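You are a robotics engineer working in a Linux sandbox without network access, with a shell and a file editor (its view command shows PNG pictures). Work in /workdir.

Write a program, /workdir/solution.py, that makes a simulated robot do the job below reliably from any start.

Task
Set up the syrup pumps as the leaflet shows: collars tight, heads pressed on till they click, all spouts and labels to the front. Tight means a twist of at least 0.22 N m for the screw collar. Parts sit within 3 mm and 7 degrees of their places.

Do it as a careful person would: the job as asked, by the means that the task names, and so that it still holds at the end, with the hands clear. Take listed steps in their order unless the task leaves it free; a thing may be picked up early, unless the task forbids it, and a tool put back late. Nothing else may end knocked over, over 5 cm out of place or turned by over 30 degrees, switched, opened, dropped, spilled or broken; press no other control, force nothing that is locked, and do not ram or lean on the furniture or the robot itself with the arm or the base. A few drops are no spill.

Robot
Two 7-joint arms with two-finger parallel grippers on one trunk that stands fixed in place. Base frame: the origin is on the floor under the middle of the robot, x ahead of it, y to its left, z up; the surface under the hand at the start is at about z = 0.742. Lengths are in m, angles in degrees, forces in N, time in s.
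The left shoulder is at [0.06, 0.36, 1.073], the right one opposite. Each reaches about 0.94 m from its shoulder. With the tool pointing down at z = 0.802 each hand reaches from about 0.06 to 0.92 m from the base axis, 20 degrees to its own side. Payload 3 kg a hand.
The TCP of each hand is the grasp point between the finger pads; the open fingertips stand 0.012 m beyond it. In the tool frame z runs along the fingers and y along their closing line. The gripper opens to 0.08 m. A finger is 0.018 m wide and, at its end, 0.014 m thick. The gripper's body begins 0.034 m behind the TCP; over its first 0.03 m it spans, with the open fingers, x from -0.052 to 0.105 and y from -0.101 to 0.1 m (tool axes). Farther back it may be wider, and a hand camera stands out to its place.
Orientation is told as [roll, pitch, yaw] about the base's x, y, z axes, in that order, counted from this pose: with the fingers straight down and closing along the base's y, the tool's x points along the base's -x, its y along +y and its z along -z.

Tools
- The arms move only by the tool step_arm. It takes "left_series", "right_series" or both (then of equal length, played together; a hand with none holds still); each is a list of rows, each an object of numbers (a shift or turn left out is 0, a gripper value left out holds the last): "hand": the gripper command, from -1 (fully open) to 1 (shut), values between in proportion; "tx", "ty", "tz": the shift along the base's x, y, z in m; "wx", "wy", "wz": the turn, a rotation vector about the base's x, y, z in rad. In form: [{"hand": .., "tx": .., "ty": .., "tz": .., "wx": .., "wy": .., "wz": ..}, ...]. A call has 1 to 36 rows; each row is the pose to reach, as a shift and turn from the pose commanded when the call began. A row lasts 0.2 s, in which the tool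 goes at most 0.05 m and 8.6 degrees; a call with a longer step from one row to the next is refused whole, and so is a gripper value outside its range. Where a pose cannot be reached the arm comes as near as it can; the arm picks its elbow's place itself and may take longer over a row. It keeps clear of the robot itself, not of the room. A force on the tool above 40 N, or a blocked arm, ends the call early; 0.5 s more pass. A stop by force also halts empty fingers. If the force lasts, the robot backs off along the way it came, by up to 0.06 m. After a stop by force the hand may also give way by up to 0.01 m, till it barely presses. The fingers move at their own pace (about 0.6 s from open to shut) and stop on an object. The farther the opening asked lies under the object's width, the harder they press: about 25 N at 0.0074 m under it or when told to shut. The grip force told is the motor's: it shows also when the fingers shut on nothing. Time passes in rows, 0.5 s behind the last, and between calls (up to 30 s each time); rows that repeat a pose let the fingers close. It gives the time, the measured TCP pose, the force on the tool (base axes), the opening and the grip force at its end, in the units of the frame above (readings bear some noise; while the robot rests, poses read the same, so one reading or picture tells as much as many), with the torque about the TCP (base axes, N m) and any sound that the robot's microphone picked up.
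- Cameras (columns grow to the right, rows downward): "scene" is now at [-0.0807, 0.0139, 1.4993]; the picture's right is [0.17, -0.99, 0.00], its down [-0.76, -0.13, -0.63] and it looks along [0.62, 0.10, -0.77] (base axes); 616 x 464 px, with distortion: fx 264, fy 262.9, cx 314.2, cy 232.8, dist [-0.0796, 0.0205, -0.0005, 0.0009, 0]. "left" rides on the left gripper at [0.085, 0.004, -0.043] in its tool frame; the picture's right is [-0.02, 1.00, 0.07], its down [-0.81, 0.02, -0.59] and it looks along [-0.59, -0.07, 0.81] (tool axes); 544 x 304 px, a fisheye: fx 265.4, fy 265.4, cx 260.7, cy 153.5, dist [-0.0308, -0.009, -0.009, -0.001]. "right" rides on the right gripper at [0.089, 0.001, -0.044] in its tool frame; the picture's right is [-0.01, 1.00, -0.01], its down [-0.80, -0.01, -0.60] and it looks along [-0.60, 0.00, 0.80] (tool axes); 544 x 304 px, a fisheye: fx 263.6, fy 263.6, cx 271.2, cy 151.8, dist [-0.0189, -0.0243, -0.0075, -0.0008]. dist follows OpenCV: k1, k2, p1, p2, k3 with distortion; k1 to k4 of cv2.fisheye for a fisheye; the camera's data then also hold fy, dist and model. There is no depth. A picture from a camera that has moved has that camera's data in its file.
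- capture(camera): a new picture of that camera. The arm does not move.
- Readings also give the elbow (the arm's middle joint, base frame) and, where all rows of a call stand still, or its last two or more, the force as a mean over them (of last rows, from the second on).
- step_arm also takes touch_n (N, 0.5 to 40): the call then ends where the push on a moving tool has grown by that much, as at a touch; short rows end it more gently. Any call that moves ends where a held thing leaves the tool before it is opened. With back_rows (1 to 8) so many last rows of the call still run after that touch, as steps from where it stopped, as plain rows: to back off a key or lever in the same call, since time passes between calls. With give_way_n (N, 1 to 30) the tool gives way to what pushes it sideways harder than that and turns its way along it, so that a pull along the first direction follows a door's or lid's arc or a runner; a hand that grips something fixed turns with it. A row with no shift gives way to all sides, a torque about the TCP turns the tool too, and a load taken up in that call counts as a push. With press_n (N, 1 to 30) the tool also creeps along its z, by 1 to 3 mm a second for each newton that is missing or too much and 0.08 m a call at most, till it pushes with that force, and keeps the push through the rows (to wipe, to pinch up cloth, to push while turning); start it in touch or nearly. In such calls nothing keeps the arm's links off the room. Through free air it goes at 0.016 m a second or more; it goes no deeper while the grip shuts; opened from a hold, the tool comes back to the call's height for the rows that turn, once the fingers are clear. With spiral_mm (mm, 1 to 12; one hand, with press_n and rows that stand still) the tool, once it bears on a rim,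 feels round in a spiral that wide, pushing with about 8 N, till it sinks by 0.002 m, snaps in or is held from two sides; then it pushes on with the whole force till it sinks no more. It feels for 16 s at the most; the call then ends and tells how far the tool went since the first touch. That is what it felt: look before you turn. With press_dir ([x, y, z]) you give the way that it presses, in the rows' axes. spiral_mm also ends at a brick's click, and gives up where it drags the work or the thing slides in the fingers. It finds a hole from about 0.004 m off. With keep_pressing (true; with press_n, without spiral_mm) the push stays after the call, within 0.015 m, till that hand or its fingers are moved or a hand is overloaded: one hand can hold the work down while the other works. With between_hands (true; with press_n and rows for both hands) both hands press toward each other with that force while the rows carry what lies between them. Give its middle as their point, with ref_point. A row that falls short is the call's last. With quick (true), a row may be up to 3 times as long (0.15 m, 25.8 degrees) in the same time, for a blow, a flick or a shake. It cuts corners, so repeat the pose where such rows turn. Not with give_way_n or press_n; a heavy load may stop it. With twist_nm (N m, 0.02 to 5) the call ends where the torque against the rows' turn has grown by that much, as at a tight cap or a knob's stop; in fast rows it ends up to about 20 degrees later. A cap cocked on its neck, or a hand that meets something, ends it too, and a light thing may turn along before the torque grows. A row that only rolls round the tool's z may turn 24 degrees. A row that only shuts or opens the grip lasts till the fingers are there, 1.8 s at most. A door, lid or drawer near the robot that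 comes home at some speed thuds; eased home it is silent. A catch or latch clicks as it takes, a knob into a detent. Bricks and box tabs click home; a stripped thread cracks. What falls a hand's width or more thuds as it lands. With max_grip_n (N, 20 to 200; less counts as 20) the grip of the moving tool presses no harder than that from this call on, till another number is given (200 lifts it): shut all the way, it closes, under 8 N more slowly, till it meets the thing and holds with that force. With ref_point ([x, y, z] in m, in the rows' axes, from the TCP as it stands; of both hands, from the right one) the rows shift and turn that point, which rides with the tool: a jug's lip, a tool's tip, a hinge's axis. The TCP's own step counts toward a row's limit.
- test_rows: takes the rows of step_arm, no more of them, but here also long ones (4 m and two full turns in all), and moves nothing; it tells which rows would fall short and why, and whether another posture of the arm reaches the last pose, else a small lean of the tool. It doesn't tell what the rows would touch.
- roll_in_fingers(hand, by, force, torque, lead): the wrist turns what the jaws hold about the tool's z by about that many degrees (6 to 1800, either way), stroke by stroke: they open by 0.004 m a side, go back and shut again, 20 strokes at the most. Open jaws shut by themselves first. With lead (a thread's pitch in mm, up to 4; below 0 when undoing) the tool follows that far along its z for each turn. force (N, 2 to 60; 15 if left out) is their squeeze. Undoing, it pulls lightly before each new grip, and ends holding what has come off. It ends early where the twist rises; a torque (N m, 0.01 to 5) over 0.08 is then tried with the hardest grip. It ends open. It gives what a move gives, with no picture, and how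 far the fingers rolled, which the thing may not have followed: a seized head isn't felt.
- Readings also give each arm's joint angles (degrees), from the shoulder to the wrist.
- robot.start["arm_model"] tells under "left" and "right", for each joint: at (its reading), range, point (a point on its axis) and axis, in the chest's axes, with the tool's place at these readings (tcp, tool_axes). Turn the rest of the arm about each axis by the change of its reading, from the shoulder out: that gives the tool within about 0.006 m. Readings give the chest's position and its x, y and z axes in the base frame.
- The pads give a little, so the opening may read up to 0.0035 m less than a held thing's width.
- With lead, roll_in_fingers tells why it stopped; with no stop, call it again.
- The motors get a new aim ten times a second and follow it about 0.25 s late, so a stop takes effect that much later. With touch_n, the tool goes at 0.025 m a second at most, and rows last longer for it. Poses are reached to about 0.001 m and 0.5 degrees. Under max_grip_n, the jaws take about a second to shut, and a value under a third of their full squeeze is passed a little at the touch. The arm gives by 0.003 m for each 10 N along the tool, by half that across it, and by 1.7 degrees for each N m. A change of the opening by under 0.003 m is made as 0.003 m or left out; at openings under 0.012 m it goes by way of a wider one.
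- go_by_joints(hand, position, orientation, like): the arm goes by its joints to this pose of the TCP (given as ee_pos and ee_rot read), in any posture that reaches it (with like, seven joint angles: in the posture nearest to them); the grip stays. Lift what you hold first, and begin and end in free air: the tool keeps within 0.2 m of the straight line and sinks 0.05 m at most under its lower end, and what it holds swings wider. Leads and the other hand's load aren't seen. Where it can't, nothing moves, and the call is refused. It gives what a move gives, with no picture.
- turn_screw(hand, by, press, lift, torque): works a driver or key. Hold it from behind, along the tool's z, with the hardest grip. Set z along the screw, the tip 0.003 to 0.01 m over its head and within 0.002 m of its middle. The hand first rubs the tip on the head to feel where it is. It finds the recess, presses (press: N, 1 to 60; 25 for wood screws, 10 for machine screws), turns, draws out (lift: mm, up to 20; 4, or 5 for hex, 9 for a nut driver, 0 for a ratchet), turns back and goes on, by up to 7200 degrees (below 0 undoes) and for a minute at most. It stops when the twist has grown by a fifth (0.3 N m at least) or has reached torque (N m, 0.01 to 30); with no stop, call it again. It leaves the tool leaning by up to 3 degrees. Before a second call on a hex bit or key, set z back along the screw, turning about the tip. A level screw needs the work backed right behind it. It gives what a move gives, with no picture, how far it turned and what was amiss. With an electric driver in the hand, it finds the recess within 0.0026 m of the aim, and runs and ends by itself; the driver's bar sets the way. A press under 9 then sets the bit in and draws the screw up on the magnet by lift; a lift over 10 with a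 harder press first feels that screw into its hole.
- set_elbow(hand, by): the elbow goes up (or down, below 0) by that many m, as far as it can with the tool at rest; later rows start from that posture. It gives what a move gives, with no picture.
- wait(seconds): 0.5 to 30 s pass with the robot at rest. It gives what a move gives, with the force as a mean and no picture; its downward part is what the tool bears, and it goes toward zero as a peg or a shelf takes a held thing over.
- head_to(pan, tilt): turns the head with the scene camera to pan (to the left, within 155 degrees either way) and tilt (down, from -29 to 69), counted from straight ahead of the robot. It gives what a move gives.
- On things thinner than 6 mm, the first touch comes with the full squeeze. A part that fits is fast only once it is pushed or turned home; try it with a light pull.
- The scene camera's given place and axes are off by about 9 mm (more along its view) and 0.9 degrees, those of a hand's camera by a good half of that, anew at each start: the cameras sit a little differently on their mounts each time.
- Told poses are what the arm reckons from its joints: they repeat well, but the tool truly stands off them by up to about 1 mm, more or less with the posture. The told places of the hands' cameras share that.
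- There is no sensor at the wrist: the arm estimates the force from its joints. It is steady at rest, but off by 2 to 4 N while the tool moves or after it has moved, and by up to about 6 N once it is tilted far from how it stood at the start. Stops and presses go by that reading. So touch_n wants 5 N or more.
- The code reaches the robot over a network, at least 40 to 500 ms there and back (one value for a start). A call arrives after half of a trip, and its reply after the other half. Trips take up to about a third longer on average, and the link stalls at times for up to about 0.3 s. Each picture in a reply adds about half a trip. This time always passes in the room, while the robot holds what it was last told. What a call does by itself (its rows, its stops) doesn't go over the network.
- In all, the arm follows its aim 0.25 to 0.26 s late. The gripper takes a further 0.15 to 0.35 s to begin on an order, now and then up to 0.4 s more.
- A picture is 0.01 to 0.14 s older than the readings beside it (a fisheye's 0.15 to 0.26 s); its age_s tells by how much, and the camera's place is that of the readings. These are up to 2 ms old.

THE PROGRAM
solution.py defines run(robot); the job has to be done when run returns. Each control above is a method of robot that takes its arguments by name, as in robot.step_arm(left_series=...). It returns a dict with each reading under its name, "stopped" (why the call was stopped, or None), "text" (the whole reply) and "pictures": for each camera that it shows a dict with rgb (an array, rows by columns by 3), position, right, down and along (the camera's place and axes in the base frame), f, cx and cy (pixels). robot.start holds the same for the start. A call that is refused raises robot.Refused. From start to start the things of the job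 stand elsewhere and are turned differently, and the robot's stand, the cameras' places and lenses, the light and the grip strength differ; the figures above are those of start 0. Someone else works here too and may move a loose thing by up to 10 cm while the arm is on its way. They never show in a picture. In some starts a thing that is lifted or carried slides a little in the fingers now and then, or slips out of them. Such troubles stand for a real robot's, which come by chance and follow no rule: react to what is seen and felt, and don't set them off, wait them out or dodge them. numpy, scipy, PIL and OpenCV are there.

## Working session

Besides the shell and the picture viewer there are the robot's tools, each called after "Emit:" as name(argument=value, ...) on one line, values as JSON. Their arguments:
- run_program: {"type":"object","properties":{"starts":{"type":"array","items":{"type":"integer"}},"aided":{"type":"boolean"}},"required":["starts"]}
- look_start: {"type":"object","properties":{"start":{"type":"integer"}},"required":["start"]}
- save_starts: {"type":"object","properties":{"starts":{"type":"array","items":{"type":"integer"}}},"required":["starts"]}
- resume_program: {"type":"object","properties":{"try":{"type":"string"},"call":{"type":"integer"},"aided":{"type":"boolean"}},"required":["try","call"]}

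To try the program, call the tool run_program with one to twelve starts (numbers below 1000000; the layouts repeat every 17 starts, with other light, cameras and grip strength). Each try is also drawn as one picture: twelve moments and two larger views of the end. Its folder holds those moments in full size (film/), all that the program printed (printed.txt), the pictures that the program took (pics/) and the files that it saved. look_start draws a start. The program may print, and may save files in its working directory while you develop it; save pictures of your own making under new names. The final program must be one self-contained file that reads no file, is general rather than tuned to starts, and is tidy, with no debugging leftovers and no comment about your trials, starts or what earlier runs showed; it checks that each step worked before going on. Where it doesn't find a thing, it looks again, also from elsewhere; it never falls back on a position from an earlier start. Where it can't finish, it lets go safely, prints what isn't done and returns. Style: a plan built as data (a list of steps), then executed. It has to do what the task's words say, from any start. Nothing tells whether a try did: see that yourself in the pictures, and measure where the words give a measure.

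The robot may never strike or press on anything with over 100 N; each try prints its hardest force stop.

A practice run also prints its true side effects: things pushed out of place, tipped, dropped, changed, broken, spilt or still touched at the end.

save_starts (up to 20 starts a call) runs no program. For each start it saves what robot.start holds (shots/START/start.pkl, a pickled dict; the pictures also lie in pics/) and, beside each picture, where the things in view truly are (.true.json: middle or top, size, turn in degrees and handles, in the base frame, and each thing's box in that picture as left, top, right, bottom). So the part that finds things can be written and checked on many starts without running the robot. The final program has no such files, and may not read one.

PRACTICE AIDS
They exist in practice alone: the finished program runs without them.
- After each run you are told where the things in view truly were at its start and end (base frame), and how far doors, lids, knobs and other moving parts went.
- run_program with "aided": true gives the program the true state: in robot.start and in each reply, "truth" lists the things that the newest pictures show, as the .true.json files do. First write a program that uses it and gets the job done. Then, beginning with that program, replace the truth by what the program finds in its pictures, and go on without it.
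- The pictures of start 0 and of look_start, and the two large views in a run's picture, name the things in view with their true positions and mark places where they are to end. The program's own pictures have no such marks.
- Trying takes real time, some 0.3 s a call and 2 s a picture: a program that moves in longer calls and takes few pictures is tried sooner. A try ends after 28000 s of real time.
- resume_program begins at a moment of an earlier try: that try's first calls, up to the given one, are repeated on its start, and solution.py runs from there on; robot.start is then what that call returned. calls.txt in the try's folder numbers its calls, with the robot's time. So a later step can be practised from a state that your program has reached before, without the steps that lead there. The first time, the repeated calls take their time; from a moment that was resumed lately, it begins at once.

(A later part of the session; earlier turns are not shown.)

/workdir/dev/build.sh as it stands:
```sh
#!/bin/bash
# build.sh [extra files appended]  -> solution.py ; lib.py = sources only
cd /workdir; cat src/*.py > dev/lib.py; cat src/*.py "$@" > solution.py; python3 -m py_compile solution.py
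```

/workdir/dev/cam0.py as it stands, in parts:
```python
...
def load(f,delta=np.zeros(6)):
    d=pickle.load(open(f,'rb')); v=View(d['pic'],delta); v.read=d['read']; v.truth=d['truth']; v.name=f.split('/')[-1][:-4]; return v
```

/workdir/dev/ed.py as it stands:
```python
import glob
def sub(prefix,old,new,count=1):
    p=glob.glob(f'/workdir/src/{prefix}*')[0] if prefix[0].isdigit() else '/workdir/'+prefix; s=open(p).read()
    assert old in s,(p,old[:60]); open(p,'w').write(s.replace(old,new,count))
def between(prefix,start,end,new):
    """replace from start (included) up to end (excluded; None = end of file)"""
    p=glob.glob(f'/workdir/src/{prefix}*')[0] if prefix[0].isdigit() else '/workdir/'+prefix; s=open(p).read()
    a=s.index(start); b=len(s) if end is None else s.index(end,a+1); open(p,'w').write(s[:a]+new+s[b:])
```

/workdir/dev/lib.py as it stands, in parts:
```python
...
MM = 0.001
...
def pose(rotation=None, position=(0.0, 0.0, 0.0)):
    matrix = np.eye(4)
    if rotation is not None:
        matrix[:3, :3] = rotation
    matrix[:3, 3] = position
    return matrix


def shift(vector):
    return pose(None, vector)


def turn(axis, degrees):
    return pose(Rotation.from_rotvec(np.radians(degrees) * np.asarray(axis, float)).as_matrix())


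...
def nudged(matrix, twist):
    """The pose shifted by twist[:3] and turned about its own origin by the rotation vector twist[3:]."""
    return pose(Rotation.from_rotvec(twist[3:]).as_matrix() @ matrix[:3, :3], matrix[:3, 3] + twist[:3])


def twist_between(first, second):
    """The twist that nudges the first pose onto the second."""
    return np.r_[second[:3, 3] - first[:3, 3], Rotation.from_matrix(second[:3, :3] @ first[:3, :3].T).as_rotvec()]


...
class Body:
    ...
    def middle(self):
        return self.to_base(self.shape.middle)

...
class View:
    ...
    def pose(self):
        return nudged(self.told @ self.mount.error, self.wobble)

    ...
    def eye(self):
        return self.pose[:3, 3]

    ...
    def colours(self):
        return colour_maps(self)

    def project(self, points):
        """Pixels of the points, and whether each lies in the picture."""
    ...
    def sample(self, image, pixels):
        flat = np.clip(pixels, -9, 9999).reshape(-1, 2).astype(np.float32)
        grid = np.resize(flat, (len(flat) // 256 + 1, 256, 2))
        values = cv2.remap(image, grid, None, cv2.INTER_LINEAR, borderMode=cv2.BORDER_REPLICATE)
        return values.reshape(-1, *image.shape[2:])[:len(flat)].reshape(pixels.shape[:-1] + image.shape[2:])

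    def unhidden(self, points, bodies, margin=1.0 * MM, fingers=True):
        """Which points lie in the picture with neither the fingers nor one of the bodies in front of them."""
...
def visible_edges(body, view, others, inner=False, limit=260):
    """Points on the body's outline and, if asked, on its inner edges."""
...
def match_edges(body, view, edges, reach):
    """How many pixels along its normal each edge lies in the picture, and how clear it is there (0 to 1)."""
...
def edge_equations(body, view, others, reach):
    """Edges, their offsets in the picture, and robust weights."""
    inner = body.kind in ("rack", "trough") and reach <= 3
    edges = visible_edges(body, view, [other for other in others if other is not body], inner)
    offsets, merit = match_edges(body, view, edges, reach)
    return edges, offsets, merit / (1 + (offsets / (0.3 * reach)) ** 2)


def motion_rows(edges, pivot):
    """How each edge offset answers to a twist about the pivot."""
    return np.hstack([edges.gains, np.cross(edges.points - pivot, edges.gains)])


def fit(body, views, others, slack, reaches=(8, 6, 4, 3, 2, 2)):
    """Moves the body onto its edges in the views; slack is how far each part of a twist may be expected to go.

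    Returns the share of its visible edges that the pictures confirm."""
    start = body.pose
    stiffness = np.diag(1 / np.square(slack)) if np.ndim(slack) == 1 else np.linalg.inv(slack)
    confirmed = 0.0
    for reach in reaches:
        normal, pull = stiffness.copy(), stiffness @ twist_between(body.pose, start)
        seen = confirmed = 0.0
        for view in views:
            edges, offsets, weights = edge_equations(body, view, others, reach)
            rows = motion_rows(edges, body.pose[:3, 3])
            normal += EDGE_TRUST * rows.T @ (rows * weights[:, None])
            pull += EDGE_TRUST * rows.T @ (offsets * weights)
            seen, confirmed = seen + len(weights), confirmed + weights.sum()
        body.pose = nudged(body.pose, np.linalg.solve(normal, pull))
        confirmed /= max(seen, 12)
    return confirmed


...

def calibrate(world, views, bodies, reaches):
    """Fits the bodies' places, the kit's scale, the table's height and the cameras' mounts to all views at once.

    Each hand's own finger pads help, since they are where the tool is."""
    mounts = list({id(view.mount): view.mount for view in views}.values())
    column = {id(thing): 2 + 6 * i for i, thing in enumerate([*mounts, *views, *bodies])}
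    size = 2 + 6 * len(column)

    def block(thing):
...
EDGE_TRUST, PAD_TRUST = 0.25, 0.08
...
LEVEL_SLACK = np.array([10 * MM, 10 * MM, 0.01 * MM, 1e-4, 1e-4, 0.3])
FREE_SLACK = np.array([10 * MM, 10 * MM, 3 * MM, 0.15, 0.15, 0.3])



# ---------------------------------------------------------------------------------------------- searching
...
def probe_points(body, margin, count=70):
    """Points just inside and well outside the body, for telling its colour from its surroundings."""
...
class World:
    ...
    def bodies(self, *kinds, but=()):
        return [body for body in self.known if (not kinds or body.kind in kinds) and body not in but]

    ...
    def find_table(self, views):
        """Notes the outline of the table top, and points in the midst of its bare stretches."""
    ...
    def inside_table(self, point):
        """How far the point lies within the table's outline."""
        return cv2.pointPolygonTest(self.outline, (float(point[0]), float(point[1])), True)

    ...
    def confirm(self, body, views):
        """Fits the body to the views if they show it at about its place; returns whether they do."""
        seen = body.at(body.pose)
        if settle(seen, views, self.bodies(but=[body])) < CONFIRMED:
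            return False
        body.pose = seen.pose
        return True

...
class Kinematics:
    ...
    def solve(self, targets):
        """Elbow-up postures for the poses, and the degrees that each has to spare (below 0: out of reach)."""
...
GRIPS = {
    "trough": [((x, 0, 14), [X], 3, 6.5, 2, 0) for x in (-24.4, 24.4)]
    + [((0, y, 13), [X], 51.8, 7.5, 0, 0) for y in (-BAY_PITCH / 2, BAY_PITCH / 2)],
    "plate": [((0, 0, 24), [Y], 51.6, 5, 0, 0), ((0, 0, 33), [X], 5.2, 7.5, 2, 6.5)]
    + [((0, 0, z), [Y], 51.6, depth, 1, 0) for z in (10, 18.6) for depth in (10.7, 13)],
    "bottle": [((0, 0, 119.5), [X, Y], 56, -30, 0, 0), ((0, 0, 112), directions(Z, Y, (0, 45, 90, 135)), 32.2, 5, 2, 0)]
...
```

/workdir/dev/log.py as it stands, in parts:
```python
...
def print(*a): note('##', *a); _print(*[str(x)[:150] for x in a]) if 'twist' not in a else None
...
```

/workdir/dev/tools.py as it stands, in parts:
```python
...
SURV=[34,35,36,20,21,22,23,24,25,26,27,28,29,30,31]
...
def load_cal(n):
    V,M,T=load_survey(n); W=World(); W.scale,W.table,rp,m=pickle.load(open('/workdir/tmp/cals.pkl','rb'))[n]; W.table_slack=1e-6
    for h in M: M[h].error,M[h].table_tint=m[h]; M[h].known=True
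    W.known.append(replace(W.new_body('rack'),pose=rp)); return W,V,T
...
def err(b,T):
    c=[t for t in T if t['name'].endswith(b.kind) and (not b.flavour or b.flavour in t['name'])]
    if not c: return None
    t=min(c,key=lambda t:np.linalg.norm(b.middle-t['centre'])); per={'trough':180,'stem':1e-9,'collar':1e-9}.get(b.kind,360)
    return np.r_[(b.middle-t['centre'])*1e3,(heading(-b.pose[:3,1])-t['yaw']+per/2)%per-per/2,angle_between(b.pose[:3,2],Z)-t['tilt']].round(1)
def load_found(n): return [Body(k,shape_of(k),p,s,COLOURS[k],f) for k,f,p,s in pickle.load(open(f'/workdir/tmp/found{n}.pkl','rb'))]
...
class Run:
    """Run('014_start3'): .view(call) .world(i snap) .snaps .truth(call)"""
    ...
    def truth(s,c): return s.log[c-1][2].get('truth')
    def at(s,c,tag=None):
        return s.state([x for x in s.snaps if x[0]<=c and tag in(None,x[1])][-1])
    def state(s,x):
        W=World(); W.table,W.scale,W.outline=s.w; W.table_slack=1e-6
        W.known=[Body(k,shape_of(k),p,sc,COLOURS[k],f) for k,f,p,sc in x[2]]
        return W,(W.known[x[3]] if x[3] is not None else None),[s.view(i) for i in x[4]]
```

View /workdir/tmp/a.png

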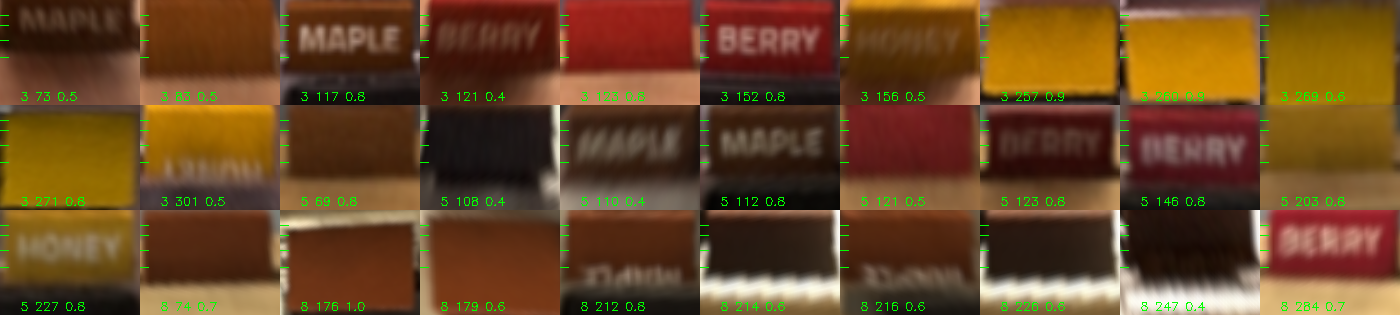

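```bash
cd /workdir/dev && cp -r ../src ../tmp/src_ctx3 && python3 - <<'E'
from ed import *
between('30','def fit(body','def calibrate','''def fit(body, views, others, slack, reaches=(8, 6, 4, 3, 2, 2), stray=0.6 * MM):
    """Moves the body onto its edges in the views; returns the share of its visible edges that they confirm.

    slack is how far each part of a twist may be expected to go (or their covariance), and stray how far the body
    may seem to lie off in a single view."""
    start, strays, confirmed = body.pose, np.zeros((len(views), 3)), 0.0
    prior = np.eye(6 + strays.size) / stray ** 2
    prior[:6, :6] = np.linalg.inv(np.diag(np.square(slack)) if np.ndim(slack) == 1 else slack)
    for reach in reaches:
        normal, pull = prior.copy(), prior @ np.r_[twist_between(body.pose, start), -strays.ravel()]
        seen = confirmed = 0.0
        for i, view in enumerate(views):
            edges, offsets, weights = edge_equations(body.at(shift(strays[i]) @ body.pose), view, others, reach)
            rows, where = np.hstack([motion_rows(edges, body.pose[:3, 3]), edges.gains]), np.r_[:6, 6 + 3 * i:9 + 3 * i]
            normal[np.ix_(where, where)] += EDGE_TRUST * rows.T @ (rows * weights[:, None])
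            pull[where] += EDGE_TRUST * rows.T @ (offsets * weights)
            seen, confirmed = seen + len(weights), confirmed + weights.sum()
        step = np.linalg.solve(normal, pull)
        body.pose, strays = nudged(body.pose, step[:6]), strays + step[6:].reshape(-1, 3)
        confirmed /= max(seen, 12)
    return confirmed


def best_fit(body, views, others, guesses, **options):
    """Fits the body with each pair of slack and reaches in turn; a bolder one counts only if it is clearly better."""
    best = -1.0
    for slack, reaches in guesses:
        trial = body.at(body.pose)
        merit = fit(trial, views, others, slack, reaches, **options)
        if merit > best + 0.09:
            body.pose, best = trial.pose, merit
    return best


def settle(body, views, others):
    """Fits a thing that was roughly found; it keeps its height and tilt unless the edges ask for others."""
    wide = (20, 20, 14, 14, 10) * (body.kind in ("rack", "stand", "board", "holder"))
    return best_fit(body, views, others, [(LEVEL_SLACK, wide + FAR[1:]), (FREE_SLACK, FAR[2:])])


''')
sub('30','FREE_SLACK = np.array([10 * MM, 10 * MM, 3 * MM, 0.15, 0.15, 0.3])\n','''FREE_SLACK = np.array([10 * MM, 10 * MM, 3 * MM, 0.15, 0.15, 0.3])
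STILL_SLACK = np.array([0.8 * MM, 0.8 * MM, 0.01 * MM, 1e-4, 1e-4, 0.012])
NEAR, FAR = (4, 3, 3, 2, 2), (15, 11, 8, 6, 4, 3, 2, 2)
''')
E
./build.sh; cd ..; cat > tmp/tc.py <<'E'
import sys; sys.path.insert(0,'dev')
from tools import *
import collections
rng=np.random.default_rng(0); res=collections.defaultdict(list)
old=lib.edge_equations
def mk(kinds,mx):
    def ee(body, view, others, reach):
        inner = (body.kind in ("rack", "trough") and reach <= 3) or (body.kind in kinds and reach<=mx)
        edges = visible_edges(body, view, [other for other in others if other is not body], inner)
        offsets, merit = match_edges(body, view, edges, reach)
        return edges, offsets, merit / (1 + (offsets / (0.3 * reach)) ** 2)
    return ee
for name in sys.argv[1:]:
    R=Run(name)
    for s in R.snaps:
        if s[1] not in('confirm','track'): continue
        W,p,V=R.state(s); T=R.truth(s[4][-1])
        c=[t for t in T if t['name'].endswith(p.kind) and (not p.flavour or p.flavour in t['name'])]
        if not c: continue
        t=min(c,key=lambda t:np.linalg.norm(p.middle-t['centre']))
        if t['tilt']>1: continue
        p.pose=shift(t['centre'])@turn(Z,t['yaw']+90)@shift(-p.scale*p.shape.middle); oth=W.bodies(but=[p])
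        P=nudged(p.pose,rng.normal(size=6)*(.0006,.0006,0,0,0,.012))
        for var,ee in (('old',old),('inner',mk(('plate',),99)))[:1+(p.kind=='plate')]:
            lib.edge_equations=ee; row=[]
            for slack,re in((STILL_SLACK,NEAR),(LEVEL_SLACK,FAR),(FREE_SLACK,FAR[2:])):
                b=p.at(P); m=fit(b,V,oth,slack,re); e=err(b,T); row+=[m,np.linalg.norm(e[:3]),abs(e[3]),abs(e[4])]
            res[p.kind,s[1],var].append(row)
            if max(row[4],row[8])>row[0]+.09 or row[0]<.3: print('  ',name,s[0],p.flavour,p.kind,s[1],var,np.round(row,2))
for k in sorted(res):
    a=np.array(res[k]); print(k,len(a),'mean',a.mean(0).round(2),'max',a.max(0)[[1,2,5,6,9,10,11]].round(1))
E
python3 tmp/tc.py 015_start3 015_start5 015_start8
```

```text
   015_start3 40 None trough confirm old [0.46 0.1  0.   0.   0.46 0.2  0.   0.   0.56 0.62 0.   2.7 ]
   015_start3 47 None trough track old [0.26 1.82 0.1  0.   0.24 3.06 1.1  0.   0.31 4.28 0.6  5.  ]
   015_start3 73 maple plate confirm old [0.41 0.22 0.   0.   0.33 3.81 1.1  0.   0.57 4.85 1.4  5.8 ]
   015_start3 76 maple plate track old [0.24 0.6  0.   0.   0.36 3.98 2.8  0.   0.42 1.57 2.5  2.1 ]
   015_start3 76 maple plate track inner [0.25 0.51 0.   0.   0.39 0.95 2.8  0.   0.41 1.08 2.5  1.1 ]
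   015_start3 86 maple plate track old [0.5  1.22 1.3  0.   0.57 2.12 0.2  0.   0.82 1.64 0.6  1.4 ]
   015_start3 89 maple plate track old [0.65 0.78 0.5  0.   0.76 0.8  4.8  0.   0.75 0.76 2.8  0.2 ]
   015_start3 89 maple plate track inner [0.48 0.78 0.5  0.   0.49 0.4  6.7  0.   0.75 0.95 1.2  1.2 ]
   015_start3 159 honey plate track old [0.51 0.63 0.7  0.   0.49 2.66 0.3  0.   0.76 2.11 0.5  1.3 ]
   015_start3 162 honey plate track inner [0.68 0.14 0.6  0.   0.63 0.1  1.5  0.   0.91 1.14 0.8  0.4 ]
   015_start3 316 maple bottle track old [0.44 0.58 0.2  0.   0.49 0.14 0.3  0.   0.57 0.68 0.5  2.6 ]
   015_start3 369 honey bottle confirm old [0.65 0.28 0.4  0.   0.7  0.36 0.5  0.   0.74 1.   0.3  0.1 ]
   015_start3 375 honey bottle track old [0.57 0.45 0.9  0.   0.54 0.92 0.3  0.   0.72 1.56 0.4  0.9 ]
   015_start3 395 None stem confirm old [0.29 0.4  0.   0.   0.28 0.41 0.   0.   0.31 0.95 0.   0.2 ]
   015_start3 473 None collar track old [0.61 0.61 0.   0.   0.63 0.63 0.   0.   0.72 0.41 0.   2.5 ]
   015_start3 476 None collar track old [0.44 0.85 0.   0.   0.56 0.9  0.   0.   0.67 0.51 0.   2.3 ]
   015_start3 493 None collar confirm old [0.37 0.7  0.   0.   0.41 1.84 0.   0.   0.47 1.66 0.   2.2 ]
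   015_start5 47 None trough track old [0.18 0.5  1.1  0.   0.2  1.51 0.5  0.   0.38 4.25 0.5  1.2 ]
   015_start5 73 maple plate track old [0.73 0.22 0.2  0.   0.81 0.94 0.7  0.   0.83 1.21 0.8  1.2 ]
   015_start5 73 maple plate track inner [0.59 0.22 0.1  0.   0.54 0.85 1.5  0.   0.74 1.6  1.4  7.7 ]
   015_start5 76 maple plate track inner [0.51 0.61 0.4  0.   0.51 0.8  1.6  0.   0.69 0.9  2.2  3.4 ]
   015_start5 126 berry plate track old [0.53 1.22 0.2  0.   0.55 2.33 0.2  0.   0.81 1.75 0.   1.5 ]
   015_start5 126 berry plate track inner [0.3  1.14 0.2  0.   0.33 1.34 4.6  0.   0.45 1.84 0.1  1.5 ]
   015_start5 150 honey plate confirm old [ 0.3   0.78  0.1   0.    0.23  3.93 10.1   0.    0.43  4.1   0.7   2.3 ]
   015_start5 150 honey plate confirm inner [ 0.29  0.58  0.1   0.    0.27  2.92 10.2   0.    0.34  2.42  2.4   4.2 ]
   015_start5 164 honey plate confirm old [0.43 0.9  0.6  0.   0.44 1.88 3.1  0.   0.61 3.09 2.2  5.9 ]
   015_start5 207 honey plate track old [0.42 1.2  0.7  0.   0.56 1.7  0.5  0.   0.81 1.55 1.   1.8 ]
   015_start5 210 honey plate track old [0.74 0.54 0.3  0.   0.73 0.78 0.4  0.   0.83 0.95 0.3  0.7 ]
   015_start5 259 maple bottle track old [0.28 0.36 0.1  0.   0.24 0.54 1.9  0.   0.33 0.49 0.1  1.2 ]
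   015_start8 49 None trough track old [0.26 1.3  1.2  0.   0.39 1.9  0.4  0.   0.41 1.82 1.1  1.7 ]
   015_start8 52 None trough track old [0.17 0.14 1.8  0.   0.47 0.4  0.2  0.   0.49 0.68 0.2  2.7 ]
   015_start8 77 maple plate track inner [0.4  0.42 0.5  0.   0.46 0.36 1.3  0.   0.65 1.73 0.2  5.8 ]
   015_start8 80 maple plate track inner [0.46 0.51 0.9  0.   0.41 0.54 0.1  0.   0.62 1.46 0.1  4.8 ]
   015_start8 287 berry plate track old [0.71 0.63 0.   0.   0.73 0.45 0.2  0.   0.85 1.16 0.8  0.9 ]
   015_start8 287 berry plate track inner [0.67 0.51 0.   0.   0.7  0.51 0.2  0.   0.84 1.22 0.8  2.2 ]
   015_start8 290 berry plate track old [0.61 0.22 0.5  0.   0.7  0.58 0.1  0.   0.76 0.95 1.7  0.9 ]
   015_start8 290 berry plate track inner [0.49 0.1  0.5  0.   0.58 0.72 0.7  0.   0.74 0.89 2.4  3.7 ]
('bottle', 'confirm', 'old') 7 mean [0.54 0.44 0.3  0.   0.55 0.64 0.3  0.   0.59 1.17 0.31 0.4 ] max [0.8 0.7 0.9 0.5 1.5 0.5 1.4]
('bottle', 'track', 'old') 8 mean [0.49 0.62 0.42 0.   0.49 0.68 0.51 0.   0.55 1.   0.48 1.09] max [1.3 0.9 1.2 1.9 1.6 1.4 2.6]
('collar', 'confirm', 'old') 2 mean [0.6  0.84 0.   0.   0.63 1.28 0.   0.   0.67 1.22 0.   1.85] max [1.  0.  1.8 0.  1.7 0.  2.2]
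('collar', 'track', 'old') 2 mean [0.53 0.73 0.   0.   0.6  0.77 0.   0.   0.69 0.46 0.   2.4 ] max [0.9 0.  0.9 0.  0.5 0.  2.5]
('plate', 'confirm', 'inner') 16 mean [0.41 0.62 0.46 0.   0.39 1.05 2.19 0.   0.43 1.5  1.16 3.09] max [ 1.1  0.9  2.9 10.2  2.4  5.2  5.7]
('plate', 'confirm', 'old') 16 mean [0.46 0.66 0.41 0.   0.44 1.33 1.52 0.   0.5  1.71 0.82 2.51] max [ 1.4  0.9  3.9 10.1  4.9  2.2  5.9]
('plate', 'track', 'inner') 17 mean [0.49 0.65 0.45 0.   0.49 0.75 1.86 0.   0.59 1.52 1.22 4.99] max [ 1.7  1.3  1.8  6.7  3.2  3.4 20.3]
('plate', 'track', 'old') 17 mean [0.6  0.64 0.46 0.   0.63 1.29 1.74 0.   0.74 1.17 1.49 1.07] max [1.2 1.3 4.  7.4 2.1 5.5 2.1]
('stem', 'confirm', 'old') 6 mean [0.4  0.45 0.   0.   0.41 0.73 0.   0.   0.42 0.78 0.   0.28] max [0.6 0.  0.9 0.  0.9 0.  0.6]
('stem', 'track', 'old') 6 mean [0.44 0.44 0.   0.   0.45 0.41 0.   0.   0.48 1.57 0.   1.02] max [0.7 0.  0.9 0.  2.1 0.  1.5]
('trough', 'confirm', 'old') 6 mean [0.43 0.59 0.22 0.   0.44 0.73 0.27 0.   0.48 1.17 0.22 1.58] max [1.1 0.4 1.2 0.5 1.9 0.5 3.2]
('trough', 'track', 'old') 6 mean [0.29 0.95 0.78 0.   0.35 1.75 0.47 0.   0.43 2.69 0.53 2.23] max [1.8 1.8 3.1 1.1 4.3 1.1 5. ]
```

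View /workdir/runs/016_start3/film.png

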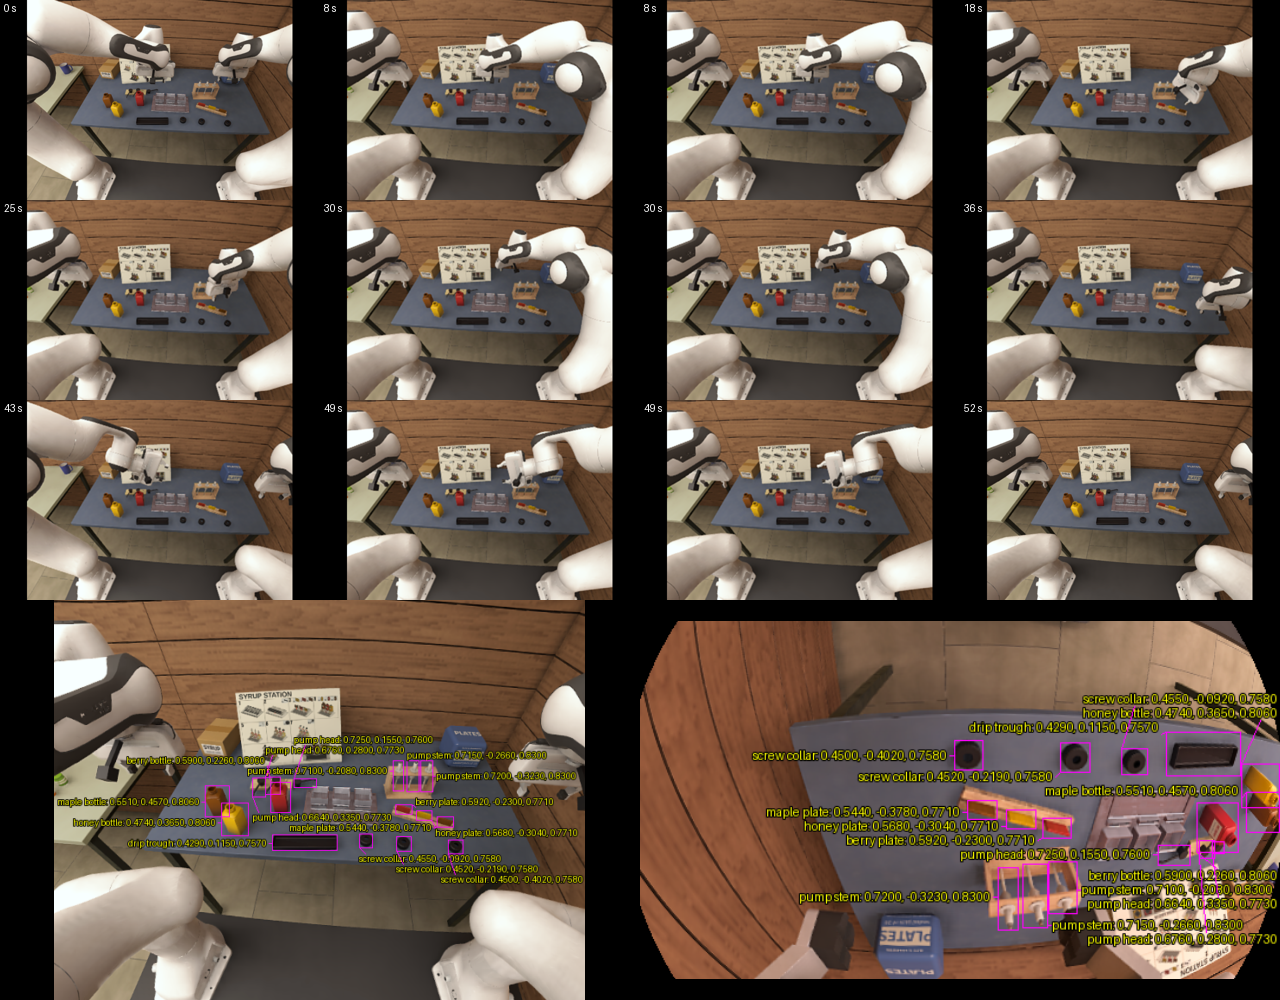

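```bash
cd /workdir && cat > tmp/t.py <<'E'
import sys; sys.path.insert(0,'dev')
from tools import *
import collections
for n in range(17):
    T={}
    for f in glob.glob(f'shots/{n}/pics/*.true.json'):
        d=json.load(open(f)); d=d if isinstance(d,list) else d.get('things',d)
        for t in d: T[tuple(t['centre'])]=t
    c=np.array(list(T)); print(n,c.min(0)[:2],c.max(0)[:2],end=' | ')
print()
res=collections.defaultdict(list)
for name in('015_start3','015_start5','015_start8'):
    R=Run(name); o=R.w[2][:,0]; print(name,o.min(0),o.max(0))
    for s in R.snaps:
        if s[1] not in('confirm','track'): continue
        W,p,V=R.state(s); T=R.truth(s[4][-1])
        c=[t for t in T if t['name'].endswith(p.kind) and (not p.flavour or p.flavour in t['name'])]
        if not c: continue
        t=min(c,key=lambda t:np.linalg.norm(p.middle-t['centre']))
        if t['tilt']>1: continue
        p.pose=shift(t['centre'])@turn(Z,t['yaw']+90)@shift(-p.scale*p.shape.middle); oth=W.bodies(but=[p]); row=[]
        for d in(0,.01,.02,-.03):
            b=p.at(p.pose@shift(d*Y)); pts=probe_points(b,6*MM,400)[0]; sh=[]
            for v in V:
                u=v.unhidden(pts,oth); sh.append(v.sample(v.colours['table'],v.project(pts[u])[0]).sum()/max(u.sum(),40))
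            row.append(np.mean(sh))
        res[p.kind,s[1]].append(row)
for k in sorted(res): a=np.array(res[k]); print(k,a.max(0).round(3),a.mean(0).round(3))
E
python3 tmp/t.py
```

```text
0 [ 0.399 -0.333] [0.718 0.523] | 1 [ 0.533 -0.187] [0.89 0.63] | 2 [ 0.338 -0.391] [0.778 0.465] | 3 [ 0.429 -0.402] [0.725 0.457] | 4 [ 0.294 -0.486] [0.743 0.36 ] | 5 [ 0.357 -0.325] [0.732 0.557] | 6 [ 0.351 -0.394] [0.717 0.407] | 7 [ 0.395 -0.485] [0.848 0.386] | 8 [ 0.465 -0.384] [0.749 0.461] | 9 [ 0.315 -0.373] [0.791 0.514] | 10 [ 0.329 -0.143] [0.659 0.69 ] | 11 [ 0.456 -0.333] [0.775 0.525] | 12 [ 0.33  -0.277] [0.745 0.53 ] | 13 [ 0.365 -0.267] [0.705 0.549] | 14 [ 0.446 -0.283] [0.823 0.59 ] | 15 [ 0.441 -0.254] [0.732 0.556] | 16 [ 0.381 -0.352] [0.691 0.569] | 
015_start3 [ 0.38 -0.68] [1.07 0.68]
015_start5 [ 0.28 -0.63] [1.02 0.75]
015_start8 [ 0.37 -0.68] [1.07 0.7 ]
('bottle', 'confirm') [0.    0.078 0.207 0.445] [0.    0.048 0.115 0.197]
('bottle', 'track') [0.    0.057 0.195 0.055] [0.    0.031 0.155 0.017]
('collar', 'confirm') [0.    0.055 0.258 0.618] [0.    0.028 0.129 0.484]
('collar', 'track') [0. 0. 0. 0.] [0. 0. 0. 0.]
('plate', 'confirm') [0.    0.031 0.123 0.353] [0.    0.003 0.019 0.071]
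('plate', 'track') [0.    0.074 0.338 0.561] [0.    0.018 0.063 0.159]
('stem', 'confirm') [0.    0.127 0.279 0.416] [0.    0.076 0.18  0.321]
('stem', 'track') [0.    0.131 0.299 0.626] [0.    0.064 0.137 0.192]
('trough', 'confirm') [0.    0.04  0.095 0.142] [0.    0.019 0.047 0.08 ]
('trough', 'track') [0.    0.05  0.149 0.   ] [0.    0.017 0.051 0.   ]
```

```bash
cd /workdir
cat > tmp/t.py <<'E'
import sys; sys.path.insert(0,'dev')
from tools import *
im=np.full((620,900,3),255,np.uint8); P=lambda p:np.int32(np.stack([450-p[...,1]*450,600-p[...,0]*450],-1)); rng=np.random.default_rng(1)
for n in SURV:
    W,V,T=load_cal(n); W.find_table(V); o=W.outline[:,0]; col=rng.integers(0,220,3).tolist(); cv2.polylines(im,[P(o)],True,col,1)
    F=[b for b in load_found(n) if b.kind in GRIPS]
    for b in F: cv2.circle(im,P(b.middle).tolist(),2,col,-1)
    d=[(W.inside_table(b.middle),b.kind,b.middle[:2].round(2)) for b in F]
    H=cv2.convexHull(np.vstack([o,o-(1,0)]).astype(np.float32))
    print(n,n%17,o.min(0),o.max(0),'side',round(min(cv2.pointPolygonTest(H,tuple(map(float,b.middle[:2])),True) for b in F),2))
for y in(.43,-.43): cv2.circle(im,P(np.array([.33,y])).tolist(),50,(0,0,0))
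cv2.imwrite('tmp/a.png',im)
E
python3 tmp/t.py
```

```text
34 0 [ 0.32 -0.62] [1.04 0.73] side 0.2
35 1 [ 0.46 -0.5 ] [1.17 0.87] side 0.24
36 2 [ 0.25 -0.64] [0.95 0.76] side 0.12
20 3 [ 0.38 -0.68] [1.08 0.68] side 0.22
21 4 [ 0.21 -0.8 ] [0.94 0.59] side 0.19
22 5 [ 0.28 -0.64] [1.01 0.75] side 0.18
23 6 [ 0.23 -0.69] [0.97 0.72] side 0.22
24 7 [ 0.31 -0.8 ] [1.08 0.6 ] side 0.19
25 8 [ 0.37 -0.68] [1.12 0.7 ] side 0.24
26 9 [ 0.17 -0.63] [0.9  0.78] side 0.1
27 10 [ 0.19 -0.46] [1.04 0.94] side 0.22
28 11 [ 0.41 -0.59] [1.1  0.78] side 0.25
29 12 [ 0.18 -0.56] [1.08 0.86] side 0.28
30 13 [ 0.3  -0.62] [1.07 0.78] side 0.23
31 14 [ 0.27 -0.51] [1.18 0.9 ] side 0.21
```

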